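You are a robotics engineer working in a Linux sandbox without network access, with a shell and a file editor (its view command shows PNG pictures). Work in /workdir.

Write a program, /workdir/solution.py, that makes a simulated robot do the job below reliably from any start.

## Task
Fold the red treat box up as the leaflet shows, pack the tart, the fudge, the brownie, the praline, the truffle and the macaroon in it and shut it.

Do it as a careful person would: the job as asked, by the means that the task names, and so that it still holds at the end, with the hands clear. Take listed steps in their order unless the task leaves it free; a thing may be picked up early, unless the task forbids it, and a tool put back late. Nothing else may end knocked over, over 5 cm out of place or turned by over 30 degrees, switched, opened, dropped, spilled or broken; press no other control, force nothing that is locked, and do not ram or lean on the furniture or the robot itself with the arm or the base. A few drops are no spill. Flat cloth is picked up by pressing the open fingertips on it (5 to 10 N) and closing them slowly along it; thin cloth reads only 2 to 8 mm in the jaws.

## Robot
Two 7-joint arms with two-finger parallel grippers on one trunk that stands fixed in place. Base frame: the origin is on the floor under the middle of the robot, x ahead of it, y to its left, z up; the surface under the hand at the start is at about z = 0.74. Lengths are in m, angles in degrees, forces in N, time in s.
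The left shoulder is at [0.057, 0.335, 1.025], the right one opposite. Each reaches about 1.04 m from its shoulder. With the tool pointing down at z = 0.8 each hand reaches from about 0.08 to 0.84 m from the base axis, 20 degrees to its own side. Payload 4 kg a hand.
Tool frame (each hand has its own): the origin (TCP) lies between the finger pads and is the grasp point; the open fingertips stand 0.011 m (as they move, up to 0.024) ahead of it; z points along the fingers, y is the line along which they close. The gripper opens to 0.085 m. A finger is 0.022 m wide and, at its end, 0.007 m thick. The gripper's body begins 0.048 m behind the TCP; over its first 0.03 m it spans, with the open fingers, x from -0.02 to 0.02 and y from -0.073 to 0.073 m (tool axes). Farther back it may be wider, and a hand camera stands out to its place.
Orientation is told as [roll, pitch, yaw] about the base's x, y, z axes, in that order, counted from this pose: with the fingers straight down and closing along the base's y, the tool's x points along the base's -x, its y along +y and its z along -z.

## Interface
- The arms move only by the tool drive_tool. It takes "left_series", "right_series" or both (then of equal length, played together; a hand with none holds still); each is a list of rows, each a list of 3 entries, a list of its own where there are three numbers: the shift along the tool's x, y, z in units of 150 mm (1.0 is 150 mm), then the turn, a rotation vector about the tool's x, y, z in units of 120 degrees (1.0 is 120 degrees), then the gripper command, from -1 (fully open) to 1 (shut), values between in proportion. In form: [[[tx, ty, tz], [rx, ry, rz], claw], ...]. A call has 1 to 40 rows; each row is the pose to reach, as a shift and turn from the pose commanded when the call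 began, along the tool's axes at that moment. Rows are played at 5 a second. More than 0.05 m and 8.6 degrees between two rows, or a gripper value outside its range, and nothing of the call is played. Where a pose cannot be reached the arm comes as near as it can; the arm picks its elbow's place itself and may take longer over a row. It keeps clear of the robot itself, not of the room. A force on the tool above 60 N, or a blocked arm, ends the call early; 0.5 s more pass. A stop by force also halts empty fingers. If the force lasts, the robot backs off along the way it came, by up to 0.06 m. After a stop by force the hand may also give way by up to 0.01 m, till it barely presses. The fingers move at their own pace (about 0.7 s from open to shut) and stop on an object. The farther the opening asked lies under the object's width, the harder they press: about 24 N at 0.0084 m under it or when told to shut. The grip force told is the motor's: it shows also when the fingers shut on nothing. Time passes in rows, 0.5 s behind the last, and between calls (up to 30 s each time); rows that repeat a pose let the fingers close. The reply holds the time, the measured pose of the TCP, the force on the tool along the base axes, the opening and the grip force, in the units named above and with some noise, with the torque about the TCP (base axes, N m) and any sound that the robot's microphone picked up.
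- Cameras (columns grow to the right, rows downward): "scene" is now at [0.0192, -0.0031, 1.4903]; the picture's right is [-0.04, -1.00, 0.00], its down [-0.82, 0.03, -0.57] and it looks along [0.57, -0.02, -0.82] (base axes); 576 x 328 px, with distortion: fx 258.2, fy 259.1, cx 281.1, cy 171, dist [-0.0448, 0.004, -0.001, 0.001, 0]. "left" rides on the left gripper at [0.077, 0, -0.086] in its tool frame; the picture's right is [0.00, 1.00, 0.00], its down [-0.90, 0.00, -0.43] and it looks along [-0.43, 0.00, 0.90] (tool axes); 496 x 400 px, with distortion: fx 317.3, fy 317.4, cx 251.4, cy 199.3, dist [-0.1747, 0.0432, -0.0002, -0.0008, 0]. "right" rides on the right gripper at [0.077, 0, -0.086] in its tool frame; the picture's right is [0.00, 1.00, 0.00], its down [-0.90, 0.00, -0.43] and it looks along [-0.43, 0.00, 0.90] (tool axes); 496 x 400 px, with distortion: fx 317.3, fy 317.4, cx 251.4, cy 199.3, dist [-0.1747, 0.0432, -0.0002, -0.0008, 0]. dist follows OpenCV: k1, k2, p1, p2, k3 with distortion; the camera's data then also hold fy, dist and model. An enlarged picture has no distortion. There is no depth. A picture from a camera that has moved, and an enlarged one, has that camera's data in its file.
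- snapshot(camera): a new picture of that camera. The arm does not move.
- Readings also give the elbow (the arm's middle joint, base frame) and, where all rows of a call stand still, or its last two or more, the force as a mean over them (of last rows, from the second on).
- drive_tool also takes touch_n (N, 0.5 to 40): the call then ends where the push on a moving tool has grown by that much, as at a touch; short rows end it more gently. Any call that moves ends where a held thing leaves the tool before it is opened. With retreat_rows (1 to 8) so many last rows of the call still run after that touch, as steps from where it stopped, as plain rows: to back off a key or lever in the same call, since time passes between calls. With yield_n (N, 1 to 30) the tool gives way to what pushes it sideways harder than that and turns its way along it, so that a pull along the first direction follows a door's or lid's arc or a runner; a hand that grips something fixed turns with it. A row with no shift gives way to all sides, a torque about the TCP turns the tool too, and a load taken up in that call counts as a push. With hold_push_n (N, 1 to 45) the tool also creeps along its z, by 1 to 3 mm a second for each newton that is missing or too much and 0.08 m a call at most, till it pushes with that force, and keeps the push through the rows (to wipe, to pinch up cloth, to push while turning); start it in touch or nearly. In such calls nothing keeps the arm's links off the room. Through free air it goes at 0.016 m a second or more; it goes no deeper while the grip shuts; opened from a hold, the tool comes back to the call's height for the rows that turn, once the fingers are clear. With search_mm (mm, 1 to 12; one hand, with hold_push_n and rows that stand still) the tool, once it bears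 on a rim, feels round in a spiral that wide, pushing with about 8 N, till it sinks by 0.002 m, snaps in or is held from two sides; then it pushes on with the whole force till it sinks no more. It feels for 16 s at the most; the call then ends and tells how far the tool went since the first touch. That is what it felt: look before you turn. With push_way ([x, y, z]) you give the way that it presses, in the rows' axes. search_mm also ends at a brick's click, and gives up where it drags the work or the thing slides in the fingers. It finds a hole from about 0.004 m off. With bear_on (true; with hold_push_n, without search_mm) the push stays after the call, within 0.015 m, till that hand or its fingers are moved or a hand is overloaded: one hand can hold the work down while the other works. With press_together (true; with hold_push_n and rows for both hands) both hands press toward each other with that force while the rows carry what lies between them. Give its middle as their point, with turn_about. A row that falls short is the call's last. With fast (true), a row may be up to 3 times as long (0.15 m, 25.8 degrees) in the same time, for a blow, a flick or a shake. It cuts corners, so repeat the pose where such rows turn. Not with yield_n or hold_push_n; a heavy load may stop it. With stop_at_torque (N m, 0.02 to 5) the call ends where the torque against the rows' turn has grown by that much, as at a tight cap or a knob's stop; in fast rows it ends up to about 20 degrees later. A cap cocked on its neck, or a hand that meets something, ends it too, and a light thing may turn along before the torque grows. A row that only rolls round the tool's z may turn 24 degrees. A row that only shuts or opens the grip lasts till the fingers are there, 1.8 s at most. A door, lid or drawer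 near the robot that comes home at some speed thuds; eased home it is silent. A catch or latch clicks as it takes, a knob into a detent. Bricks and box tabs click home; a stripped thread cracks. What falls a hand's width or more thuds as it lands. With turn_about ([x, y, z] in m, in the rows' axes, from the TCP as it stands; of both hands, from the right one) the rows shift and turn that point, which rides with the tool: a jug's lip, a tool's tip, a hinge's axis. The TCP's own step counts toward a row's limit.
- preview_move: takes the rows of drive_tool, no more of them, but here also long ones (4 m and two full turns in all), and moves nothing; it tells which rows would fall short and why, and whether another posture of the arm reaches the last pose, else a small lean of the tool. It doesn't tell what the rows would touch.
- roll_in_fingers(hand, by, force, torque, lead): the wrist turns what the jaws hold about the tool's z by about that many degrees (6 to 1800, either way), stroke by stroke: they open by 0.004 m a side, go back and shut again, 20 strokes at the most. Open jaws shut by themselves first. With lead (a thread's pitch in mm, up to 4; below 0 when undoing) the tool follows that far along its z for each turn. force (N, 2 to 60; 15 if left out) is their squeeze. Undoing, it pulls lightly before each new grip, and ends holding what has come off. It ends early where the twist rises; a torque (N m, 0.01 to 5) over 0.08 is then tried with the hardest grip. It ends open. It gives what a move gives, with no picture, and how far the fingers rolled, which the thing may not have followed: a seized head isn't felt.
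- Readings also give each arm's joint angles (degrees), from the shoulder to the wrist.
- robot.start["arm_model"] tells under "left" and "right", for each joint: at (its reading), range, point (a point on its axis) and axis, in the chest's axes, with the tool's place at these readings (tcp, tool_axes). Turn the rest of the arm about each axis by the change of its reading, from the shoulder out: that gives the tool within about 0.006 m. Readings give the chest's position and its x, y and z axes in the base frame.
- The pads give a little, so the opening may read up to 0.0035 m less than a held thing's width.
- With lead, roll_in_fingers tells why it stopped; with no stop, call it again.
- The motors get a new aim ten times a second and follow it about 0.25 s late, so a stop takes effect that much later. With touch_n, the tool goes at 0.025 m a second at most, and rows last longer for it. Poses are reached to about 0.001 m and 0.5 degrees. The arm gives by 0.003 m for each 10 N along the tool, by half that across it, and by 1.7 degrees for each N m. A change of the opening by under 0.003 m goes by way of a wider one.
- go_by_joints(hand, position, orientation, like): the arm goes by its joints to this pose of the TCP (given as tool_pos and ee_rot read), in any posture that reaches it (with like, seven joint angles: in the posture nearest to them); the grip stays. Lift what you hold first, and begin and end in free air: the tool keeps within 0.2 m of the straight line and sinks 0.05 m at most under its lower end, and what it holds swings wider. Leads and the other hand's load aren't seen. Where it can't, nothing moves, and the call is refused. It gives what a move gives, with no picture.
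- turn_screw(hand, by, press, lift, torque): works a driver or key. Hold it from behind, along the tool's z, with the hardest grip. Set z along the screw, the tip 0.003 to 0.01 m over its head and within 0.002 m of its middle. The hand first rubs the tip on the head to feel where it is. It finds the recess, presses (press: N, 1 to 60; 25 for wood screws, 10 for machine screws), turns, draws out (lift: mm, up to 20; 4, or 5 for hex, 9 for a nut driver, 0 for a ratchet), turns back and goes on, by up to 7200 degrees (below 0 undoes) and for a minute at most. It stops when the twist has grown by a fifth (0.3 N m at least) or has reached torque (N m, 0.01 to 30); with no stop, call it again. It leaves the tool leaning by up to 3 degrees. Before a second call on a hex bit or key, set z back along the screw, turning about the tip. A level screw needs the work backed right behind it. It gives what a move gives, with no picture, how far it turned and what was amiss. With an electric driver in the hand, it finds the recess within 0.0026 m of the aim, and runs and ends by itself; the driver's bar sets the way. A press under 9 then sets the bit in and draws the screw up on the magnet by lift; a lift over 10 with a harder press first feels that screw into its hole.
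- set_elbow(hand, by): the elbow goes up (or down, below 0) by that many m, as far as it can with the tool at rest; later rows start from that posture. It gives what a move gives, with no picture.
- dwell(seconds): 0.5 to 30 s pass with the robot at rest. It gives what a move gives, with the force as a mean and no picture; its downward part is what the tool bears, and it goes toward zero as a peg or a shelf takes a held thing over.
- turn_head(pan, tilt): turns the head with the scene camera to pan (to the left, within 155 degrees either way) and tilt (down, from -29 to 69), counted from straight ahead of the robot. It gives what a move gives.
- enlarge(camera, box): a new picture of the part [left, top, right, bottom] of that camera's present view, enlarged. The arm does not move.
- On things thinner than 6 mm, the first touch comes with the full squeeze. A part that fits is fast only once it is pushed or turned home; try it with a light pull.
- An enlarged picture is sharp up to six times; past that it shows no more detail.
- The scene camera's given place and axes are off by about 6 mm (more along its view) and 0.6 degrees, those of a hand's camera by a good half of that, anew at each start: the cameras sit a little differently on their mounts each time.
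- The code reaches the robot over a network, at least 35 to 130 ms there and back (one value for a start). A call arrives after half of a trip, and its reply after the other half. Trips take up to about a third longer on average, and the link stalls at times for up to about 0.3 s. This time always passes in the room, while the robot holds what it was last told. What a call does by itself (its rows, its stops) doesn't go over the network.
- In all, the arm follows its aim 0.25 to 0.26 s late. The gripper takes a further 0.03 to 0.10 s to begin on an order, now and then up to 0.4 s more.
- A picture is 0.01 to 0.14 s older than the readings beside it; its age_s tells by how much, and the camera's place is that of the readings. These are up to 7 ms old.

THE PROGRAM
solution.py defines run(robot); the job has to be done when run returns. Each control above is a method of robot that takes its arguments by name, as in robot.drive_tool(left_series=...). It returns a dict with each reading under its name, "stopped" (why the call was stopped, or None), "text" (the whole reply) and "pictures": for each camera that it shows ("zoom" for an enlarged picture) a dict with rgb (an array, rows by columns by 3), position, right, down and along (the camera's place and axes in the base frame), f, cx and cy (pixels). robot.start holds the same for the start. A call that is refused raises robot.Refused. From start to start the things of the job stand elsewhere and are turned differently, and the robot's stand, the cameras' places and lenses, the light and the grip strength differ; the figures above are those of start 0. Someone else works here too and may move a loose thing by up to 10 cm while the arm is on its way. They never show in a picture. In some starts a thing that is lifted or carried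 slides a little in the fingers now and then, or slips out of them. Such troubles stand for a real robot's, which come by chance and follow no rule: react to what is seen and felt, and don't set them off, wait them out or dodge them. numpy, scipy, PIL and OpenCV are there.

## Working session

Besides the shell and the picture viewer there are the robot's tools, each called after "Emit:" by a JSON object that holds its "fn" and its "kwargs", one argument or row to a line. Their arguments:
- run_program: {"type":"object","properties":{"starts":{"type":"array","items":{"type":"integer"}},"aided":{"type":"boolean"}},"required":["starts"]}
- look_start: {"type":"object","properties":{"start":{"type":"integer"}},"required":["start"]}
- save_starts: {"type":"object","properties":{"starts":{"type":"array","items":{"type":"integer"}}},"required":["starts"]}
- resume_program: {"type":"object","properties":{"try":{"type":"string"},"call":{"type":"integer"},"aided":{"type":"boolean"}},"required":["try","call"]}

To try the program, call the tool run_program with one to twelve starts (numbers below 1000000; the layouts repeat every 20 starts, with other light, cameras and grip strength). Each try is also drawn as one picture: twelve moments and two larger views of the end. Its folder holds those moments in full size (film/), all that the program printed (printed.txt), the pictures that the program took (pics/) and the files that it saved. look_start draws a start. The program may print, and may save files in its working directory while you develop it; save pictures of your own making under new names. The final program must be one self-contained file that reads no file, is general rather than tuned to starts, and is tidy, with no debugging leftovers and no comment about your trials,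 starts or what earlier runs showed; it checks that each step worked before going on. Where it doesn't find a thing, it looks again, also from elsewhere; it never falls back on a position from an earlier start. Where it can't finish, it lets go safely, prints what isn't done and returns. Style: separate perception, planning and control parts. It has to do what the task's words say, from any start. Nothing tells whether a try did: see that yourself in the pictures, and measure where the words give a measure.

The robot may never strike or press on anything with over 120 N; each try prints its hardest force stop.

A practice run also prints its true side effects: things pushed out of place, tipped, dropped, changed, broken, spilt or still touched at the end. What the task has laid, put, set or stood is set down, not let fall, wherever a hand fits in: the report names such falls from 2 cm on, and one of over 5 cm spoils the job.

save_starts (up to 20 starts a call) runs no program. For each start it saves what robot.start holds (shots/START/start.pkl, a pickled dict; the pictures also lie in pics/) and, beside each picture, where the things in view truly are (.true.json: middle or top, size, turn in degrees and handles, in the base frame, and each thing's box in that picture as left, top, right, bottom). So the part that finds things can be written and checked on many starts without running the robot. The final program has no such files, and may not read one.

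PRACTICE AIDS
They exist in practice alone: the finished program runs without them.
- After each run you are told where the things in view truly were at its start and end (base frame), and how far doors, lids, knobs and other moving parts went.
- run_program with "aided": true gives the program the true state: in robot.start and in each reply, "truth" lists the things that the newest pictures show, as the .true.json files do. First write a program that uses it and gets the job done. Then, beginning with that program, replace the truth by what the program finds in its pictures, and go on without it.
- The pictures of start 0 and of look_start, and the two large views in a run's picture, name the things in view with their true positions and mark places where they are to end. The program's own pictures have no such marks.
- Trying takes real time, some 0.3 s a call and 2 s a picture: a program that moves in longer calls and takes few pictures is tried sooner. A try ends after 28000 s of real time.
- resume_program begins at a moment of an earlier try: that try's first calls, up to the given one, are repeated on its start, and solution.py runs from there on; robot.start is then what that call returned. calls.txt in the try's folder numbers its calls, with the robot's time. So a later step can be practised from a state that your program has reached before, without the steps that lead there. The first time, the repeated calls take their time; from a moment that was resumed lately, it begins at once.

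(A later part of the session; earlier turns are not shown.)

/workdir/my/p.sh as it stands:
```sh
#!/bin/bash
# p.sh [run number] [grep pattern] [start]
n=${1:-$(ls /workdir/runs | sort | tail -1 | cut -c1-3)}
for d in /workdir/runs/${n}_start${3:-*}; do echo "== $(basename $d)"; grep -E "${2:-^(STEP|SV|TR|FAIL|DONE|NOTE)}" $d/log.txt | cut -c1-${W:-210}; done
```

```bash
cd /workdir; sed -n 1,345p src/f_job.py
```

```text
# ======================================================================================
# The job
# ======================================================================================

REST = {"left": (0.40, 0.29, 0.27), "right": (0.36, -0.55, 0.27)}
DRAG_FORCE = 18.0
SHUT_WITHIN = 150e-6  # m2 of card that may show outside the outline of a shut box
FRONT = ("front wall", "wall top", "inner wall")


class Job:
    def __init__(self, robot):
        self.hands = Hands(robot)
        self.eyes = Eyes(robot, self.hands)
        self.box = Box(Frame([0.5, -0.15, ROUGH_TABLE_HEIGHT], 0))
        self.table = None
        self.treats = dict.fromkeys(TREATS)  # each as it was last seen
        self.let_in = {}  # each as it left the hand within the box
        self.fallen = set()  # those that may lie any way up

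    @property
    def frame(self):
        return self.box.frame

    # ---------------------------------------------------------------- means

    def survey(self, search=None, *hands):
        """Look at the box; what is packed in it goes along if it has moved."""
        packed, before = self.packed(), self.frame
        self.box = self.eyes.survey(self.box, search or {}, hands)
        self.treats.update({name: piece.carried(before, self.frame) for name, piece in packed.items()})

    def packed(self):
        return {name: piece for name, piece in self.treats.items() if piece and self.box.encloses(piece.origin)}

    def move(self, hand, *poses, **options):
        return self.hands.move(**{hand: list(poses)}, **options)

    def raised(self, pose, height=OVER_WALLS):
        return pose.at_height(max(pose.tip[2], self.frame.origin[2] + height))

    def way_to(self, hand, pose, height=OVER_WALLS):
        """Up, across and down to a pose."""
        return [self.raised(self.hands.aim[hand], height), self.raised(pose, height), pose]

    def rest_pose(self, hand):
        return Frame([0, 0, self.frame.origin[2]], 0).pose(REST[hand])

    def hold(self, hand, spot, lean, others=()):
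        """Set a fingertip on a flat part of the box, to press it to the table."""
        for _ in range(7):
            tip = self.frame.local(self.hands.aim[hand].tip)
            tilt = lean_in_reach(hand, self.frame, [*spot, 0], lean, others=others)
            down = self.frame.pose([*spot, CARD + tip_droop(tilt) - 0.001], lean=tilt)
            if norm(tip[:2] - spot) > 0.015 or tip[2] > OVER_WALLS + 0.01:
                self.move(hand, *self.way_to(hand, self.raised(down)))
                self.survey(None, hand)
            elif tip[2] > 0.025:
                self.move(hand, self.raised(down), down.moved(UP * 0.01), down)
                self.survey()
            else:
                return
        raise Failure("the box does not keep still")

    def bear(self, hand, sideways=(0, 0), most=32.0):
        """Bear down with the holding hand, leaning against a push that is to come."""
        force = min(most, bearable(hand, self.hands.aim[hand]))
        try:
            self.hands.press({hand: self.frame.way([*sideways, -force])})
            self.move(hand, self.hands.aim[hand], push=-UP * force, bear_on=True)
        except Blocked:
            if force < 15:
                raise
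            self.bear(hand, sideways, force - 3)

    def let_go(self, hand):
        self.hands.ease_off(hand)
        self.move(hand, self.hands.aim[hand].moved(UP * 0.015), self.raised(self.hands.aim[hand]), slack=0.04)

    def withdraw(self):
        """Let go of the work and bring both hands to rest."""
        hands = self.hands
        for hand in REST:
            with suppress(Failure):
                hands.ease_off(hand)
                if hands.holds(hand):
                    self.move(hand, *[hands.aim[hand].opened(min(hands.width(hand) + 0.02, MAX_OPENING))] * 3, slack=0.04)
            with suppress(Failure):
                pose, rest = hands.aim[hand], self.rest_pose(hand)
                back = pose.moved(-0.04 * pose.axes[:, 2])
                self.move(hand, back, back.at_height(max(back.tip[2], rest.tip[2])), slack=0.1)
                self.move(hand, rest, slack=0.1)

    def attempt(self, step, folds):
        """Do a step. Where it fails: let go, see how the box and these folds stand, and try again."""
        search = {name: span for name in PANELS for ending, span in folds.items() if name.endswith(ending)}
        failures = []
        while len(failures) < 3:
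            try:
                if failures and self.table:
                    self.look_from("left", self.frame.point([0.08, 0.1 + 0.06 * len(failures), 0]), 0.28)
                    self.survey(search, "left")
                return step(self)
            except Failure as failure:
                failures.append(failure)
                self.withdraw()
        raise failures[0]

    # ---------------------------------------------------------------- getting ready

    def find_blank(self):
        hands, eyes = self.hands, self.eyes
        for hand in ("right", "left"):
            hands.swing(hand, self.rest_pose(hand))
        for pan, tilt in ((-4, 57), (-18, 52), (10, 52)):
            hands.call("turn_head", pan=pan, tilt=tilt)
            with suppress(Failure):
                self.box = find_box(eyes.snap("scene"), self.box, 0.35, 180)
                self.box = eyes.calibrate([eyes.zoom_on(self.box)], self.box)
                self.box = eyes.calibrate(self.look_over_blank(), self.box)
                self.table = Table(eyes.wide, self.box)
                return
            self.withdraw()
        raise Failure("the flat box is not to be seen")

    def look_over_blank(self):
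        """Views of the blank from the head and from both hands; the table's height is felt as well."""
        hands, views = self.hands, [self.eyes.zoom_on(self.box)]
        for height, turned in ((0.22, 90), (0.13, 0)):
            poses = {}
            for hand, side, y in (("left", 1, 0.12), ("right", -1, -0.19)):
                lean = lean_in_reach(hand, self.frame, [0, y, height])
                poses[hand] = self.frame.pose([0, y, height], 180 - side * turned - self.frame.yaw, lean)
            hands.move(**{hand: [pose] for hand, pose in poses.items()})
            views += [self.eyes.snap(hand) for hand in poses]
        self.move("right", hands.aim["right"].at_height(self.frame.origin[2] + 0.02))
        if not hands.touch("right", -UP * 0.04):
            raise Failure("the table is not where it seems to be")
        pose = hands.aim["right"]
        height = pose.tip[2] - np.abs(pose.axes[2, :2]) @ (HALF_FINGER, 0.0075) - CARD + 0.0005
        self.box = Box(Frame([*self.frame.origin[:2], height], self.frame.yaw))
        return views

    def slide_blank(self):
        """Draw the blank with two fingertips to where there is room to fold it."""
        for _ in range(5):
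            goal = choose_work_place(self.table, self.frame)
            if goal is None:
                return
            self.drag(goal)
            self.box = self.eyes.locate(self.box, list(PANELS), 0.2)
        if norm(self.frame.origin - goal.origin) > 0.025:
            raise Failure("the blank does not slide")

    def drag(self, goal):
        hands, frame, path = self.hands, self.frame, drag_path(self.frame, goal)
        backs = np.array([[0, y, 0] for y in (-0.28, -0.25, -0.22, -0.19, -0.12)])
        back = backs[np.argmax(np.append(self.table.support(frame.point(backs))[:-1] > 0.04, True))]
        ways = {}
        for hand, spot, side in (("left", vec(0, 0.18, 0), 1), ("right", back, -1)):
            spots = np.array([step.point(spot) for step in path])
            nearest = np.linalg.norm((spots - SHOULDER[hand])[:, :2], axis=1).min()  # close in, the wrist must stay bent
            lean = lean_in_reach(hand, goal, goal.local(spots), (np.interp(nearest, [0.3, 0.42], [4, -8]), 10 * side))
            spot = spot + UP * (CARD + tip_droop(lean) - 0.001)
            way = [Pose(step.point(spot), goal.tool(180, lean)) for step in path]
            ways[hand] = way + [way[-1].moved(unit(way[-1].tip - way[0].tip + UP * 1e-4) * DRAG_FORCE * GIVE / 2)]
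        hands.move(**{hand: self.way_to(hand, way[0], 0.05) for hand, way in ways.items()})
        hands.press({hand: -UP * DRAG_FORCE for hand in ways}, tolerance=4.0)
        hands.move(**{hand: [pose.at_height(hands.aim[hand].tip[2]) for pose in way[1:]] for hand, way in ways.items()},
                   step=0.02, slack=0.04)
        hands.ease_off(*ways)
        hands.move(**{hand: [hands.aim[hand].moved(UP * 0.015), self.raised(hands.aim[hand], 0.12)] for hand in ways},
                   slack=0.04)

    # ---------------------------------------------------------------- folding

    def pry(self, hand, spot, out, yaw, lean, radius, top, push):
        """Raise a flat panel a little by the friction of a fingertip that presses against its edge."""
        hands, inward = self.hands, -self.frame.way(out)
        self.move(hand, *self.way_to(hand, self.frame.pose(spot + UP * (0.005 + tip_droop(lean)), yaw, lean)))
        hands.touch(hand, -UP * 0.008)
        self.move(hand, *[hands.aim[hand].moved(-UP * min(0.0005 * row, 0.0015)) for row in range(1, 7)], push=inward * push)
        start = hands.aim[hand].moved(UP * max(0.0, hands.force(hand)[2]) * GIVE / 2)
        arc = [start.moved(radius * (inward * (1 - cosd(a)) + UP * sind(a))) for a in np.linspace(0, top, 7)]
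        self.move(hand, *arc, push=(inward * cosd(top / 3) - UP * sind(top / 3)) * push)
        start = hands.aim[hand]
        off = -inward * ((spot - self.frame.local(start.tip)) @ out + 0.002)
        self.move(hand, *[start.moved(off * share - UP * 0.006 * share) for share in (0.35, 0.7, 1.0, 1.0)], slack=0.03)

    def crease(self, flap, angle):
        """Fold a panel far over and keep it there, so that it springs back to upright."""
        way, start = flap.creasing(self.frame, angle), self.hands.aim["right"]
        self.move("right", *([way[0].at_height(start.tip[2])] if norm(start.tip - way[0].tip) > 0.02 else []), *way, slack=0.02)
        self.hands.settle("right", way[-1], tries=4)
        self.hands.call("dwell", seconds=5)
        off = [Pose(self.frame.point(flap.fold + flap.out * out + UP * up), way[6].axes) for out, up in ((0.035, 0.05), (0.05, OVER_WALLS))]
        self.move("right", *way[:-5:-1], *off)

    def fold_up(self, name, pry_along, crease_along, angle, enough):
        """With the left hand holding its parent down, stand a panel up with the right one."""
        flap = Flap(name, pry_along)
        ears = {ear: (-40, 15) for ear, panel in PANELS.items() if panel.parent == name}
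        push = 14.0
        for _ in range(7):
            if self.box.angles[name] >= enough:
                return
            if self.box.angles[name] < 8:
                self.bear("left", flap.out[:2] * push / 2)
                self.pry("right", flap.beside(0.006, 0), flap.out, flap.yaw,
                         flap.lean(self.frame, [flap.beside(0.01, 0), flap.behind(45)]), flap.length, 42, push)
                self.survey({name: (0, 45)}, "right")
                push = min(push + 2, 18)
            else:
                self.crease(Flap(name, crease_along), angle)
                self.survey({name: (0, 110), **ears}, "right")
                angle = min(angle + 3, 160)
        if self.box.angles[name] < enough - 4:
            raise Failure("the %s does not stay up" % name)

    def fold_sides(self):
        self.hold("left", (0, 0.058), (-10, 22), Flap("near side", 0.03).creasing(self.frame, 30)
                  + Flap("near side", -0.04).creasing(self.frame, 150))
        for side in SIDES.values():
            self.fold_up(side + " side", 0.03, -0.04, 154, 84)

    def fold_ear(self, hand, sx, sy, lean=(0, 0)):
        def at(*angles):
            return [behind_ear(self.frame, hand, sx, sy, angle, lean) for angle in angles]

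        name = "%s %s ear" % (SIDES[sx], ENDS[sy])
        for last in (162, 166, 170):
            if self.box.angles[name] < 72:
                first = min(-30.0, self.box.angles[name] - 20) if self.box.angles[name] < 40 else self.box.angles[name] - 35
                self.move(hand, *self.way_to(hand, *at(first)), *at(*np.linspace(first, last, 11)[1:]), *at(last))
                self.move(hand, *at(140, 110, 80, 50), self.raised(*at(50)))
                self.survey({SIDES[sx] + " side": (70, 100), name: (-40, 130)}, hand)
        if self.box.angles[name] < 72:
            raise Failure("the %s does not stay in" % name)

    def straighten_side(self, sx):
        """Nudge a side that leans out, since it would lift its ear into the way of the inner wall."""
        name = SIDES[sx] + " side"
        for x in (0.1015, 0.099):
            if self.box.angles[name] >= 88:
                return
            lean = lean_in_reach("left", self.frame, [sx * 0.125, 0.07, 0.035], (0, 12), (0.4, 1.0))
            x -= sx * 0.021 * np.tan(np.radians(lean[0])) * (sx * lean[0] < 0)
            off, on = (self.frame.pose([sx * out, 0.07, 0.035], lean=lean) for out in (x + 0.023, x))
            self.move("left", *self.way_to("left", off), on, on)
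            self.move("left", off, self.raised(off))
            self.survey({name: (70, 100)}, "left")

    def fold_ears(self):
        self.hold("left", (0, 0.058), (-10, 22))
        self.bear("left", most=20.0)
        for sx in (1, -1):
            self.fold_ear("right", sx, -1)
        self.let_go("left")
        self.move("left", self.frame.pose([0, 0.16, 0.1], lean=(0, 10)))
        self.hold("right", (0, -0.056), (0, -20))
        self.bear("right", most=20.0)
        for sx, lean in ((1, (-8, 8)), (-1, (0, 0))):
            self.fold_ear("left", sx, 1, lean)
            self.straighten_side(sx)

    def catch_front(self):
        """Pry the end of the inner wall off the table."""
        end = PANELS["inner wall"].corners[2, 1]
        for push in (14.0, 15.0, 16.5, 18.0):
            self.bear("right", (0, push / 2))
            self.pry("left", vec(0, end + HALF_FINGER + 0.006, 0), vec(0, 1, 0), 270, (0, 0), 0.06, 48, push)
            self.box = self.box.folded(dict.fromkeys(FRONT, 0.0))
            self.survey({"front wall": (0, 15), "wall top": (0, 15), "inner wall": (-10, 30)}, "left")
            if self.box.point("inner wall", [0, end, 0])[2] - self.frame.origin[2] > 0.009:
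                return
        raise Failure("the front wall does not come off the table")

    def raise_front(self):
        """Stand the front wall up from under the inner wall's end, and open the jaws over the top."""
        def at(angle, roll=90, lag=0.018):
            spot = [0, HALF_DEPTH + 0.108 * cosd(angle) + 0.0105 + (90 - roll) * 0.00006, max(0.003, 0.112 * sind(angle) - lag)]
            return self.frame.pose(spot, 180 + roll, lean_in_reach("left", self.frame, spot, ease=(1.0, 0.7)))

        self.move("left", self.frame.pose([0, 0.231, 0.02], 270), self.frame.pose([0, 0.2245, 0.003], 270),
                  *[at(angle) for angle in (11, 15, 20, 26, 32, 40, 48, 56)],
                  at(64, 65, 0.022), at(72, 40, 0.027), at(79, 15, 0.032), at(84, 0, 0.036))
        self.fork((0.105, 0.112, 0.090, 12), (0.087, 0.108, 0.092, 20), (0.073, 0.105, 0.083, 20), (0.065, 0.104, 0.072, 22))

    def raise_front_again(self):
        """Stand up a front wall that has sprung back half way, the open jaws reaching over its top."""
        stages = [(0.053 + 0.05 * cosd(angle), 0.102 + 0.05 * cosd(angle), 0.034 + 0.047 * sind(angle), 35)
                  for angle in np.linspace(self.box.angles["front wall"] - 25, 90, 6)]
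        self.move("left", *self.way_to("left", astride_front(self.frame, *stages[0])))
        self.fork(*stages)

    def fork(self, *stages):
        """Take the jaws through places astride the front wall; the card's slipping on them is no reason to stop."""
        way = [astride_front(self.frame, *stage) for stage in stages]
        with suppress(Blocked):
            if not self.move("left", *way, slack=0.025):
                return
        self.move("left", way[-1], way[-1], slack=0.025)

    def roll_inner_wall(self):
        """Turn the inner wall over the ears with the jaws as a fork, and pinch it to them."""
        for stage in ((0.0685, 0.102, 0.0625, 22), (0.073, 0.101, 0.056, 22), (0.076, 0.1005, 0.050, 22),
                      (0.078, 0.0995, 0.044, 20), (0.077, 0.0995, 0.036, 14)):
            self.fork(stage, stage)
        self.fork((0.0715, 0.0985, 0.028, 8), (0.0665, 0.0985, 0.020, 3), (0.0645, 0.0985, 0.016))
        self.fork((0.0685, 0.098, 0.011), (0.0725, 0.098, 0.011))
        self.fork((0.0785, 0.0975, 0.011), *[(0.0895, 0.0895, 0.012)] * 4)
        for _ in range(4):
            if self.hands.width("left") > 0.012:
                self.move("left", *[self.hands.aim["left"].moved(self.frame.way([0, 0.004, 0.002]))] * 3, slack=0.025)
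        if self.hands.width("left") > 0.016:
            raise Failure("the inner wall does not go down behind the ears")

    def press_tabs_home(self):
        """Lean the pinching hand along the wall and press on the wall's top with the palm, the pinch barely holding."""
        hands, frame = self.hands, self.frame
        loose = min(hands.width("left"), 0.0095) - 0.001
        leaning, on_wall = (frame.pose([0, 0.0915, height], lean=(lean, 0), opening=loose)
                            for height, lean in ((0.016, min(lean_along_front(frame), -15)), (0.022, -40)))
        self.move("left", *[hands.aim["left"].opened(loose)] * 3, leaning, on_wall, on_wall, slack=0.03)
        for force, evened in ((30, 1), (38, 1), (45, 0.5), (45, 0), (45, 1), (45, 0.5)):
            if hands.clicks < 2:
                way = unit(hands.inward("left") * vec(0.5, 1, 0) * SPRAWL * evened - UP)
                with suppress(Blocked):
                    self.move("left", *[hands.aim["left"]] * 7, push=way * force)
        hands.ease_off("left")
        if hands.clicks < 2:
            raise Failure("the inner wall's tabs do not click home")
        self.box = self.box.folded({"front wall": 90.0, "wall top": 82.0, "inner wall": 98.0,
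                                    "near front ear": 90.0, "far front ear": 90.0})

    def slide_tray(self):
        """Draw the tray along by its pinched front wall, and let go of it."""
        hands = self.hands
        self.move("left", *[hands.aim["left"].opened(0.0)] * 3, slack=0.03)
        self.let_go("right")
        self.survey()
        shift = slide_forward(self.table, self.frame)
        self.move("left", hands.aim["left"].moved(shift), step=0.02)
        self.box = Box(Frame(self.frame.origin + shift, self.frame.yaw), self.box.angles)
        opened = hands.aim["left"].opened(0.03)
```

```bash
cd /workdir; sed -n 346,650p src/f_job.py
```

```text
        self.move("left", opened, opened, opened.moved(UP * 0.005), slack=0.03)
        hands.move(left=[self.raised(opened)], right=[self.frame.pose([-0.1, -0.34, 0.1])])
        hands.call("set_elbow", hand="left", by=0.2)

    def fold_front(self):
        if self.hands.clicks < 2:
            self.hold("right", (0, -0.056), (0, -20))
            if self.box.angles["front wall"] < 25:
                self.catch_front()
                self.raise_front()
            else:
                self.bear("right")
                self.raise_front_again()
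            self.roll_inner_wall()
            self.press_tabs_home()
            self.slide_tray()

    def fold_wings(self):
        self.hold("left", (0, -0.2), (-10, 22), Flap("near wing", -0.24).creasing(self.frame, 145))
        for side in SIDES.values():
            self.fold_up(side + " wing", -0.24, -0.29, 154, 86)
        self.move("right", self.frame.pose([0.1, -0.35, 0.1]))
        self.fold_up("flap", 0, 0, 143, 77)

    def lift_by_flap(self):
        """Raise the lid by its flap for a while, so that it stays off the table."""
        frame = self.frame
        self.move("right", *self.way_to("right", holding_flap(frame, 0, 0.04, -0.04)), holding_flap(frame, 0, 0.04))
        self.move("right", *[holding_flap(frame, 0, 0)] * 3)
        if not self.move("right", *[holding_flap(frame, rise, 0) for rise in np.linspace(10, 60, 6)]):
            self.hands.call("dwell", seconds=3)
            self.move("right", *[holding_flap(frame, rise, 0) for rise in (50, 40, 30)])
        self.move("right", *[holding_flap(frame, 30, 0.04)] * 3, holding_flap(frame, 30, 0.04, -0.02))
        self.move("right", frame.pose([0, -0.33, 0.18], 135), behind_lid(frame, 0.12))
        self.survey({"back wall": (0, 40), "lid": (-20, 20), "flap": (60, 100)}, "right")

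    def raise_back(self):
        """Lift the lid until a finger fits under it, then push it up till the back wall stands."""
        self.let_go("left")
        self.hold("left", (0, 0.02), (0, 15))
        self.bear("left", (0, -2), most=25.0)
        for _ in range(3):
            if self.lid_rise() < 9:
                self.lift_by_flap()
        if self.lid_rise() < 9:
            raise Failure("the lid does not come off the table")
        self.get_behind_lid(0.12)
        self.move("right", self.frame.pose([0, -0.365, 0.02], 90, (0, -LID_LEAN)), *[under_lid_end(self.frame, rise) for rise in (9, 16)])
        self.push_back_wall()
        self.hands.call("dwell", seconds=5)
        self.move("right", *against_back_wall(self.frame)[-2::-1], behind_lid(self.frame, 0.06))
        self.survey({"back wall": (10, 80), "lid": (-25, 30)}, "right")
        if self.box.angles["back wall"] < 20:
            raise Failure("the back wall does not stay raised")
        self.let_go("left")

    def push_back_wall(self):
        """Push on the wall itself: a push on the lid may bend the lid's fold instead."""
        against = against_back_wall(self.frame)
        self.move("right", *down_behind_lid(self.frame), *against)
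        self.hands.settle("right", against[-1], limit=12.0)

    def get_behind_lid(self, height):
        now = self.frame.local(self.hands.aim["right"].tip)[2]
        self.move("right", behind_lid(self.frame, min(now, 0.15)), behind_lid(self.frame, height))

    def lid_rise(self):
        """How steeply the lid's end is seen from the foot of the back wall."""
        end = self.frame.local(self.box.point("lid", [0, FLAP_FOLD, CARD / 2]))
        return np.degrees(np.arctan2(end[2] - CARD / 2, -HALF_DEPTH - end[1]))

    # ---------------------------------------------------------------- packing

    def note_treats(self, view, middle, reach, sought):
        """Bring the treats up to date from a view; tell whether it shows the sought one."""
        known = {name: piece for name, piece in self.packed().items() if name != sought}
        expected = {name: piece for name, piece in self.treats.items() if name not in known}
        seen = name_blobs(find_blobs(view, self.box, self.table, middle, reach, known.values()), expected, self.fallen, self.box)
        self.treats.update(seen)
        return sought in seen

    def travel(self, hand, pose):
        self.move(hand, *self.way_to(hand, pose, passing_height(self.frame, self.hands.aim[hand].tip, pose.tip)))

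    def look_from(self, hand, point, height):
        """A hand's view from above a point; the fingers stand open, out of the way."""
        spot = Frame([*point[:2], self.frame.origin[2]], 0)
        self.travel(hand, spot.pose([0, 0, height], lean=lean_in_reach(hand, spot, [0, 0, height]), opening=MAX_OPENING))
        return self.eyes.snap(hand)

    def search_for(self, name):
        """Look over both halves of the table for a treat, from ever other places."""
        for hand, spot in (("left", REST["left"]), ("left", (0.33, 0.08)), ("left", self.frame.origin), ("left", (0.6, 0.05)),
                           ("left", (0.6, 0.3)), ("right", (0.62, -0.3)), ("right", (0.45, -0.55))):
            from_hand = self.look_from(hand, spot, 0.25)
            if hand == "right":
                self.travel(hand, self.rest_pose(hand))
            self.eyes.snap("scene")
            for middle in (vec(0.54, 0.15, self.frame.origin[2]), vec(0.54, -0.45, self.frame.origin[2])):
                from_head = self.eyes.zoom(middle + [(x, y, 0) for x in (-0.32, 0.32) for y in (-0.33, 0.33)])
                if any(self.note_treats(view, middle, 0.4, name) for view in (from_head, from_hand)):
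                    return True
        self.fallen.add(name)
        return False

    def plan_transfer(self, hand, name):
        others = [piece for other, piece in self.treats.items() if piece and other != name]
        return min((Transfer(hand, pitch, name, self.treats[name], self.frame, self.table, others) for pitch in PITCHES),
                   key=lambda transfer: transfer.cost)

    def is_settled(self, transfer):
        """Whether a treat lies in the box as it should, or where the jaws cannot get round it."""
        piece = self.packed().get(transfer.name)
        if piece and lies_clear(piece, self.frame):
            return norm(transfer.slot.origin - piece.origin) < 0.012 or transfer.gap < 0.001 or len(self.packed()) == len(TREATS)
        return bool(piece) and transfer.gap < -0.002

    def approach(self, transfer):
        """Hover over a treat and look at it from close by; tell whether it is there."""
        hand, name, last = transfer.hand, transfer.name, self.treats[transfer.name].origin
        self.travel(hand, gripping(transfer.grasp, transfer.pitch, MAX_OPENING).at_height(self.frame.origin[2] + OVER_WALLS))
        self.survey()
        if not (self.note_treats(self.eyes.snap(hand), last, 0.17, name)
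                or self.note_treats(self.look_from(hand, last + vec(0.03, 0, 0), 0.18), last, 0.2, name)):
            self.treats[name] = None
            return False
        return norm(self.treats[name].origin - last) < 0.03

    def pick(self, transfer):
        """Close the jaws on a treat just until they feel it; tell whether they hold it."""
        hands, hand, treat = self.hands, transfer.hand, transfer.treat
        around = gripping(transfer.grasp, transfer.pitch, transfer.span + TAKING_PLAY)
        self.move(hand, self.raised(around), around.moved(UP * 0.07))
        hands.touch(hand, around.tip - hands.aim[hand].tip)
        if norm(hands.aim[hand].tip - around.tip) < 0.004:
            for opening in treat.grips(transfer.span):
                self.move(hand, *[around.opened(opening)] * 4)
                if hands.holds(hand, 0.9):
                    break
            if hands.holds(hand) and (hands.width(hand) < transfer.span + 0.005 or not treat.is_upright):
                return True
            self.move(hand, around, around)
        self.move(hand, self.raised(hands.aim[hand]))
        return False

    def set_down(self, transfer, place, highest=0.012):
        """Lower the held treat till it meets something; tell whether that is no higher over the place, or it is gone."""
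        hands, hand = self.hands, transfer.hand
        down = gripping(place, transfer.pitch, hands.aim[hand].opening)
        hands.touch(hand, down.tip - UP * 0.004 - hands.aim[hand].tip)
        return hands.aim[hand].tip[2] < down.tip[2] + highest or not hands.holds(hand)

    def carry_in(self, transfer):
        """Bring the held treat down in the box, unless it slips away; where something is in the way, seek other room."""
        hand, start, taken = transfer.hand, transfer.grasp, []
        for highest in (0.012, 0.012, 0.012, 0.048 - transfer.treat.height):
            if self.move(hand, *transfer.carrying(self.frame, start, self.hands.aim[hand].opening)):
                return
            before = self.frame
            self.survey()
            if norm(self.frame.origin - before.origin) < 0.005:
                if self.set_down(transfer, transfer.slot, highest):
                    return
                taken.append(transfer.slot)
            self.move(hand, self.raised(self.hands.aim[hand]))
            start, (_, transfer.slot) = transfer.slot, transfer.find_slot(self.frame, [*self.packed().values(), *taken])
        raise Failure("there is no room in the box")

    def put(self, transfer):
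        """Set the held treat down in the box or, failing that, back where it was."""
        hands, hand, name = self.hands, transfer.hand, transfer.name
        self.treats[name] = None
        try:
            self.carry_in(transfer)
        except Failure:
            self.travel(hand, self.raised(gripping(transfer.grasp, transfer.pitch, hands.aim[hand].opening)))
            self.set_down(transfer, transfer.grasp)
            raise
        pose = hands.aim[hand]
        self.let_in[name] = Piece(transfer.treat, [*pose.tip[:2], transfer.slot.origin[2]], transfer.slot.yaw)
        if hands.holds(hand):
            self.treats[name] = self.let_in[name]
        else:
            self.fallen.add(name)
        self.move(hand, *[pose.opened(max(transfer.span, hands.width(hand)) + LEAVING_PLAY)] * 3)

    def check_in_box(self, view, name):
        if not self.note_treats(view, self.frame.origin, 0.17, name):
            self.treats[name] = None

    def fetch(self, transfer):
        """One try at bringing a treat to its slot."""
        if self.approach(transfer):
            transfer = self.plan_transfer(transfer.hand, transfer.name)
            if not self.is_settled(transfer) and self.pick(transfer):
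                self.put(transfer)
                self.check_in_box(self.look_from(transfer.hand, self.frame.origin, 0.135), transfer.name)

    def pack_treat(self, name):
        for _ in range(8):
            if not self.treats[name] and not self.search_for(name):
                if name in self.let_in and self.box.encloses(self.let_in[name].origin):
                    print("The %s left the hand within the box, but is not made out there or anywhere else." % name)
                    self.treats[name] = self.let_in[name]
                return
            transfer = self.plan_transfer("left", name)
            if self.is_settled(transfer):
                return
            other = self.plan_transfer("right", name) if transfer.cost > 30 else transfer
            if other.cost < transfer.cost - 20:
                self.travel("left", self.rest_pose("left"))
                self.fetch(other)
                self.travel("right", self.rest_pose("right"))
            else:
                self.fetch(transfer)

    def pack(self):
        for name in TREATS:
            self.pack_treat(name)
        self.survey()
        view = self.look_from("left", self.frame.origin, 0.135)
        for name in self.packed():
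            self.check_in_box(view, name)
        for name in TREATS:
            if name not in self.packed():
                self.pack_treat(name)
        if len(self.packed()) < len(TREATS):
            raise Failure("not in the box: " + ", ".join(name for name in TREATS if name not in self.packed()))
        self.move("left", self.hands.aim["left"].opened(0.0))

    # ---------------------------------------------------------------- shutting

    def swing_lid_over(self):
        """Swing the lid till its wings are in. The finger must not rub up a straight lid: that tips the box."""
        frame = self.frame
        self.get_behind_lid(0.06)
        if self.box.angles["lid"] < 13:
            up = [under_lid_end(frame, rise) for rise in (22, 30, 38, 48, 58)]
            up += [on_lid(frame, *stage) for stage in ((65, 0.158), (75, 0.158), (85, 0.158), (95, 0.14), (105, 0.11), (115, 0.085))]
            radii = (0.075, 0.07, 0.06, 0.055, 0.05, 0.05)
        else:
            self.push_back_wall()
            up = [on_lid(frame, *stage) for stage in ((88, 0.005), (102, 0.025), (112, 0.025))]
            radii = (0.025, 0.025, 0.025, 0.03, 0.05, 0.05)
        self.move("right", *up)
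        if self.move("right", *[on_lid(frame, *stage) for stage in zip((124, 133, 142, 150, 158, 158), radii)], touch_n=16.0):
            raise Failure("the lid's wings catch on the sides")

    def bring_lid_in(self):
        """The right hand turns the lid; the left one keeps the box from sliding and tucks the flap in."""
        frame = self.frame

        def left(y, z, lean):
            return frame.pose([0, y, z], lean=(0, lean))

        self.move("left", *self.way_to("left", left(0.125, 0.075, 30)), left(0.114, 0.04, 30), left(0.1055, 0.04, 30))
        self.swing_lid_over()
        self.move("left", left(0.128, 0.045, 25), left(0.1235, 0.066, 25), *[left(y, 0.066, 25) for y in (0.1035, 0.0935, 0.0855, 0.0855)])
        self.move("right", *[on_lid(frame, swing, 0.05) for swing in (164, 164, 168, 168, 172, 172)], slack=0.025)
        self.move("left", left(0.0985, 0.068, 25), left(0.16, 0.08, 25))
        self.move("right", *[on_lid(frame, swing, 0.05) for swing in (176, 179, 182, 182)], slack=0.025)

    def shut_lid(self):
        """Bring the lid home and keep it pressed until its folds have set."""
        self.survey({"back wall": (10, 95), "lid": (-25, 95)} if self.box.angles["lid"] < 70 else None)
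        if self.box.angles["lid"] < 70:
            self.bring_lid_in()
        else:
            self.move("right", *self.way_to("right", on_lid(self.frame, 168, 0.12), 0.13), slack=0.025)
        self.move("right", *[self.hands.aim["right"]] * 10, push=-UP * 10, bear_on=True)
        self.hands.call("dwell", seconds=8)
        self.let_go("right")
        self.hands.move(**{hand: self.way_to(hand, self.rest_pose(hand)) for hand in REST})
        self.box = self.box.folded({name: 90.0 for name in with_offspring(["back wall"]) + ["near back ear", "far back ear"]})
        self.hands.call("dwell", seconds=3)
        self.survey()
        self.box = self.box.folded({"back wall": 90.0, "lid": 91.0, "flap": 90.0})
        beyond = red_beyond(self.eyes.zoom_on(self.box), self.box)
        log('NOTE red beyond', beyond * 1e6)
        if beyond > SHUT_WITHIN:
            raise Failure("the lid does not stay shut")


LID_FOLDS = {"back wall": (0, 95), "lid": (-25, 95), "flap": (50, 110)}
STEPS = [  # what is to be done, how, and the folds (by their names' endings) that a failed try may leave at any angle
    ("find the flat box", Job.find_blank, {}),
    ("draw it into reach", Job.slide_blank, {}),
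    ("fold up the sides", Job.fold_sides, {"side": (0, 110), "ear": (-40, 15)}),
    ("turn the ears in", Job.fold_ears, {"side": (70, 100), "ear": (-40, 130)}),
    ("fold the front wall up and over the ears", Job.fold_front, {"front wall": (0, 95)}),
    ("fold up the lid's wings and flap", Job.fold_wings, {"wing": (0, 110), "flap": (0, 110)}),
    ("raise the back wall", Job.raise_back, LID_FOLDS),
    ("pack the treats", Job.pack, {}),
    ("shut the lid", Job.shut_lid, LID_FOLDS)]


def run(robot):
    job = Job(robot)
    for number, (_, step, folds) in enumerate(STEPS):
        try:
            job.attempt(step, folds)
        except Failure as failure:
            print("Stopped: %s. Not done: %s." % (failure, "; ".join(text for text, _, _ in STEPS[number:])))
            return
    print("The box is folded, packed and shut.")
```

```bash
cd /workdir; my/p.sh 058 '^(FAIL|DONE|NOTE red)'; echo; my/p.sh 058 '^(STEP|SV|FAIL|NOTE|TR)' 24 | tail -60
```

```text
== 058_start21
NOTE red beyond 0.0
DONE t613 at 570,-197,740 0.6
== 058_start23
NOTE red beyond 0.0
DONE t727 at 525,-118,740 -1.7
== 058_start24
FAIL try Failure("the inner wall's tabs do not click home") press_tabs_home:1462 <- fold_front:1490 J 79,57,35,100,32,10,-92 -22,51,-33,102,9,32,-8
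FAIL try Failure('the left hand did not get where it was sent') hold:1186 <- fold_wings:1494 J 28,60,-41,66,-143,-40,111 -30,27,-26,114,17,43,-8
FAIL try Failure('the box is not to be seen') locate:688 <- survey:710 <- survey:1828 <- survey:1160 <- carry_in:1635 <- _dropping:1893 <- put:1649 <- fetch:1671 <- pack_treat:1690 <- pack:1694 J -1,64,-64,92,-
FAIL end Failure('the box is not to be seen') locate:688 <- survey:710 <- survey:1828 <- survey:1160 <- carry_in:1635 <- _dropping:1893 <- put:1649 <- fetch:1671 <- pack_treat:1690 <- pack:1694 <- attempt:1233 
== 058_start25
FAIL try Blocked('stopped in row 5 (left hand): the arm was blocked; the commanded pose is now the measured one') shut_lid:1748 J -29,50,-74,104,41,52,-56 -25,37,-29,105,-19,48,-63
FAIL try Blocked('stopped in row 10 (left hand): the arm was blocked; the commanded pose is now the measured one') shut_lid:1748 J -50,26,-83,100,27,78,-38 -31,22,-23,101,-6,67,-27
NOTE red beyond 0.0
DONE t696 at 496,-93,740 -0.1
== 058_start26
FAIL try Failure('the box is not to be seen') locate:688 <- survey:710 <- survey:1828 <- survey:1160 <- carry_in:1635 <- _dropping:1893 <- put:1649 <- fetch:1671 <- pack_treat:1690 <- pack:1694 J 45,62,2,54,-2,
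FAIL try Failure('the box is not to be seen') locate:688 <- survey:710 <- survey:1828 <- survey:1160 <- carry_in:1635 <- _dropping:1893 <- put:1649 <- fetch:1671 <- pack_treat:1690 <- pack:1694 J 42,62,-5,55,4,
NOTE red beyond 0.0
DONE t722 at 464,-80,740 -20.1
== 058_start30
FAIL try Failure('not in the box: tart, praline') pack:1703 J -22,43,-55,68,34,85,-27 -77,16,-52,97,13,74,23
FAIL try Failure('not in the box: tart, praline') pack:1703 J -23,44,-57,66,36,86,-27 -80,18,-57,96,15,74,21
FAIL try Failure('not in the box: tart, praline') pack:1703 J -22,44,-56,67,35,86,-28 -82,18,-60,97,17,74,19
FAIL end Failure('not in the box: tart, praline') pack:1703 <- attempt:1233 <- attempt:1237 J -50,17,-72,101,17,74,-26 -81,18,-59,97,16,74,19

SV18 #184 moved(1,-0,-0.0) err(1,0,0.0) fbe=82 ffe=90 fs=88? fw=90 iw=98 nbe=81 nfe=90 ns=90 wt=82 ag 0.89/138 pics 1 cpu 0.3
STEP fold_wings #188 t285 at 536,-59,740 -1.0 J 69,39,30,118,-71,-10,25 -30,27,-26,114,17,42,-8
FAIL try Failure('the left hand did not get where it was sent') hold:1186 <- fold_wings:1494 J 28,60,-41,66,-143,-40,111 -30,27,-26,114,17,43,-8
SV19 #197 moved(-1,0,0.3) err(0,1,-0.3) fbe=82 ffe=90 fs=89 fwg=80? flap=58? fw=90 iw=98 nbe=82? nfe=90 ns=89 nwg=-1? wt=82 ag 0.78/431 pics 2 cpu 2.0
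SV20 #200 moved(0,0,-0.2) err(0,1,-0.0) fbe=83 ffe=90? fs=89? fwg=80/0 flap=57/0 fw=91? iw=98? nbe=81 nfe=90? ns=89 wt=82? ag 0.60/343 pics 2 cpu 0.7
SV21 #202 moved(0,-0,0.1) err(0,1,-0.1) fbe=83 ffe=90? fs=89? fwg=80/0 flap=58/0 fw=90? iw=98? nbe=82 nfe=90? ns=89 nwg=-1 wt=82? ag 0.74/228 pics 1 cpu 0.3
SV22 #213 moved(-1,0,0.1) err(-0,1,-0.2) fbe=83 ffe=90? fs=89? fwg=79/0 flap=58/0 fw=91? iw=98? nbe=81 nfe=90? ns=89 nwg=16 wt=82? ag 0.79/201 pics 2 cpu 1.1
SV23 #219 moved(-0,-1,0.1) err(0,1,-0.4) fbe=83 ffe=90? fs=89? fwg=80/0 flap=53/0 fw=90? iw=98? nbe=82 nfe=90? ns=89 nwg=89 wt=82? ag 0.84/262 pics 2 cpu 0.8
SV24 #226 moved(-0,0,0.0) err(0,1,-0.4) fbe=83 ffe=90? fs=88? fwg=-0 flap=57/0 fw=91? iw=98? nbe=82 nfe=90? ns=89 nwg=90 wt=82? ag 0.82/307 pics 2 cpu 0.8
SV25 #237 moved(1,-0,-0.3) err(-0,1,-0.1) fbe=83 ffe=90? fs=89? fwg=18 flap=57/0 fw=91? iw=98? nbe=82 nfe=90? ns=89 nwg=90 wt=82? ag 0.81/289 pics 2 cpu 0.5
SV26 #243 moved(-0,-0,-0.0) err(1,1,-0.1) fbe=83 ffe=90? fs=88? fwg=93 flap=58/0 fw=90? iw=99? nbe=82 nfe=90? ns=89 nwg=90 wt=83? ag 0.82/310 pics 2 cpu 0.8
SV27 #250 moved(0,0,-0.2) err(0,1,0.1) fbe=83 ffe=90? fs=89? fwg=92 flap=-0 fw=91? iw=99? nbe=81 nfe=91? ns=89 nwg=90 wt=83? ag 0.87/314 pics 2 cpu 0.8
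SV28 #261 moved(0,0,0.0) err(0,1,0.1) fbe=83 ffe=90? fs=89? fwg=92 flap=19 fw=91? iw=99? nbe=81 nfe=91? ns=89 nwg=90 wt=83? ag 0.85/291 pics 2 cpu 0.6
SV29 #266 moved(-0,-0,0.1) err(0,0,-0.0) fbe=83 ffe=90? fs=89? fwg=93 flap=85 fw=91? iw=99? nbe=81 nfe=91? ns=89 nwg=90 wt=83? ag 0.84/314 pics 2 cpu 1.0
STEP raise_back #266 t417 at 536,-59,740 -1.0 J 24,71,-52,71,-115,-34,95 -13,35,1,96,-0,49,-77
SV30 #272 moved(-0,-0,0.1) err(1,1,-0.2) fbe=82? ffe=90 fs=90 fwg=93? flap=85 fw=90 iw=99 nbe=82? nfe=91 ns=89 nwg=89? wt=83 ag 0.87/394 pics 2 cpu 0.4
SV31 #274 moved(0,0,-0.1) err(1,1,-0.1) fbe=82? ffe=90 fs=89 fwg=93? flap=85 fw=91 iw=99 nbe=82? nfe=91 ns=89 nwg=90? wt=83 ag 0.88/292 pics 1 cpu 0.2
SV32 #286 moved(0,-0,0.1) err(0,1,-0.2) bw=13? fbe=82 ffe=90 fs=89 fwg=93? flap=77 fw=91 iw=99 lid=5? nbe=82? nfe=91 ns=89 nwg=90? wt=83 ag 0.83/335 pics 2 cpu 1.1
SV33 #295 moved(0,-0,-0.0) err(0,1,-0.1) bw=37? fbe=84 ffe=90 fs=89 fwg=92? flap=77? fw=91 iw=99 lid=6? nbe=85? nfe=91 ns=89 nwg=89? wt=83 ag 0.89/278 pics 2 cpu 1.6
STEP pack #298 t473 at 536,-60,740 -0.9 J 2,61,-65,78,-131,-61,115 -37,52,-7,81,-26,69,-45
TR34 #302 scene tart=True err tart(-0,-2) fudg(1,-2,-1) brow(-1,-1,9) pral(-4,-2) maca(-6,-3) true(-35,175,9) tilt 0 cpu 0.3
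SV35 #304 moved(0,-0,0.0) err(0,1,-0.1) bw=37? fbe=84? ffe=90? fs=89? fwg=92 flap=77 fw=90 iw=99 lid=6 nbe=85? nfe=91? ns=89 nwg=89 wt=83 ag 0.83/317 pics 1 cpu 0.4
TR36 #305 left tart=True err tart(-1,-1) true(-35,175,9) tilt 0 cpu 0.1
NOTE pick tart left cost 0 span 47 pitch 0 yaw 0 gap 18 at (502,115) slot (-53,24,0)
NOTE drop tart at -41,131,76 tilt 48
TR37 #313 left tart=False err  true(-17,124,9) tilt 0 cpu 0.1
TR38 #317 scene tart=True err tart(-0,-0) fudg(1,-2,-1) brow(-1,-1,9) pral(-4,-2) truf(-3,-4) maca(-6,-3) true(-17,124,9) tilt 0 cpu 0.4
SV39 #319 moved(0,-0,0.0) err(0,1,-0.2) bw=37? fbe=84? ffe=90? fs=89 fwg=92 flap=78 fw=90 iw=99 lid=5 nbe=85? nfe=91? ns=89 nwg=90? wt=83 ag 0.82/313 pics 1 cpu 0.4
TR40 #320 left tart=True err tart(1,0) brow(-1,1,0) true(-17,124,9) tilt 0 cpu 0.1
NOTE pick tart left cost 2 span 48 pitch 0 yaw 90 gap 11 at (522,64) slot (-53,24,0)
NOTE drop tart at -46,44,76 tilt -10
TR41 #328 left tart=False err  true(-37,118,20) tilt 66 cpu 0.1
TR42 #332 scene tart=True err tart(5,-1) fudg(1,-2,-1) brow(-1,-1,9) pral(-4,-2) truf(-3,-4) maca(-6,-3) true(-37,118,20) tilt 66 cpu 0.3
SV43 #334 moved(-1,-1,0.4) err(-0,1,0.4) bw=36? fbe=84? ffe=90? fs=89 fwg=92? flap=78 fw=90 iw=99 lid=5 nbe=85? nfe=91? ns=89 nwg=90 wt=83 ag 0.84/318 pics 1 cpu 0.4
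TR44 #335 left tart=True err tart(-4,-2) true(-35,119,20) tilt 66 cpu 0.0
NOTE pick tart left cost 2 span 47 pitch 0 yaw 0 gap 8 at (497,56) slot (-53,24,0)
SV45 #341 moved(-2,9,0.3) err(0,1,0.1) bw=34 fbe=84? ffe=90? fs=89 fwg=92? flap=78 fw=90 iw=99 lid=5? nbe=85 nfe=91? ns=89 nwg=90? wt=83 ag 0.83/284 pics 1 cpu 0.4
SV46 #344 moved(0,0,-0.0) err(0,1,0.1) bw=34 fbe=84? ffe=90? fs=89 fwg=92? flap=78 fw=90 iw=99 lid=5? nbe=85 nfe=91? ns=89 nwg=90? wt=83 ag 0.84/273 pics 1 cpu 0.4
TR47 #348 left tart=False err  true(-35,115,20) tilt 66 cpu 0.0
TR48 #352 scene tart=False err fudg(1,-2,-1) brow(-1,-1,9) pral(-4,-2) truf(-3,-4) maca(-6,-3) true(-35,115,20) tilt 66 cpu 0.3
TR49 #352 left tart=True err tart(-0,-1) fudg(-1,-0,2) true(-35,115,20) tilt 66 cpu 0.2
SV50 #354 moved(-0,0,0.0) err(0,1,0.1) bw=34? fbe=84? ffe=90? fs=89 fwg=92? flap=78 fw=90 iw=99 lid=5 nbe=85? nfe=91? ns=89 nwg=90 wt=83 ag 0.83/290 pics 1 cpu 0.4
TR51 #355 left tart=True err tart^(-9,-1) fudg(-1,-2,-1) true(-35,115,20) tilt 66 cpu 0.1
NOTE pick tart left cost 0 span 47 pitch 0 yaw 0 gap 11 at (490,62) slot (-53,24,0)
NOTE drop tart at -51,46,76 tilt 23
TR52 #367 left tart=False err  true(-35,118,20) tilt 66 cpu 0.0
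TR53 #371 scene tart=False err fudg(1,-2,-1) brow(-1,-1,9) pral(-4,-2) truf(-3,-4) maca(-6,-3) true(-35,118,20) tilt 66 cpu 0.3
TR54 #371 left tart=True err tart(0,-1) fudg(-0,0,-1) true(-35,118,20) tilt 66 cpu 0.2
SV55 #373 moved(-0,3,-0.1) err(-0,1,0.2) bw=33? fbe=84? ffe=90? fs=89 fwg=92? flap=78 fw=90 iw=99 lid=5 nbe=85 nfe=91? ns=89 nwg=90? wt=83 ag 0.83/288 pics 1 cpu 0.4
TR56 #374 left tart=True err tart^(-9,-1) fudg(-1,-2,-1) true(-35,115,20) tilt 66 cpu 0.1
NOTE pick tart left cost 0 span 47 pitch 0 yaw 0 gap 11 at (490,65) slot (-53,24,0)
NOTE drop tart at -48,69,76 tilt 47
TR57 #383 left tart=False err  true(-35,116,20) tilt 66 cpu 0.0
TR58 #387 scene tart=False err fudg(1,-2,-1) brow(-2,-1,9) pral(-4,-2) truf(-3,-4) maca(-6,-3) true(-35,116,20) tilt 66 cpu 0.4
TR59 #387 left tart=True err tart(-0,-1) fudg(-1,0,2) true(-35,116,20) tilt 66 cpu 0.2
SV60 #389 moved(0,1,-0.2) err(-1,1,0.4) bw=33? fbe=84? ffe=90? fs=89 fwg=92? flap=78 fw=90 iw=99 lid=5 nbe=85 nfe=91? ns=89 nwg=90? wt=83 ag 0.84/287 pics 1 cpu 0.4
TR61 #390 left tart=True err tart^(-9,-1) fudg(-1,-2,-7) true(-35,115,20) tilt 66 cpu 0.1
NOTE pick tart left cost 0 span 47 pitch 0 yaw 0 gap 11 at (490,66) slot (-53,24,0)
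FAIL try Failure('the box is not to be seen') locate:688 <- survey:710 <- survey:1828 <- survey:1160 <- carry_in:1635 <- _dropping:1893 <- put:1649 <- fetch:1671 <- pack_treat:1690 <- pack:1694 J -1,64,-64,92,-
FAIL end Failure('the box is not to be seen') locate:688 <- survey:710 <- survey:1828 <- survey:1160 <- carry_in:1635 <- _dropping:1893 <- put:1649 <- fetch:1671 <- pack_treat:1690 <- pack:1694 <- attempt:1233 
```

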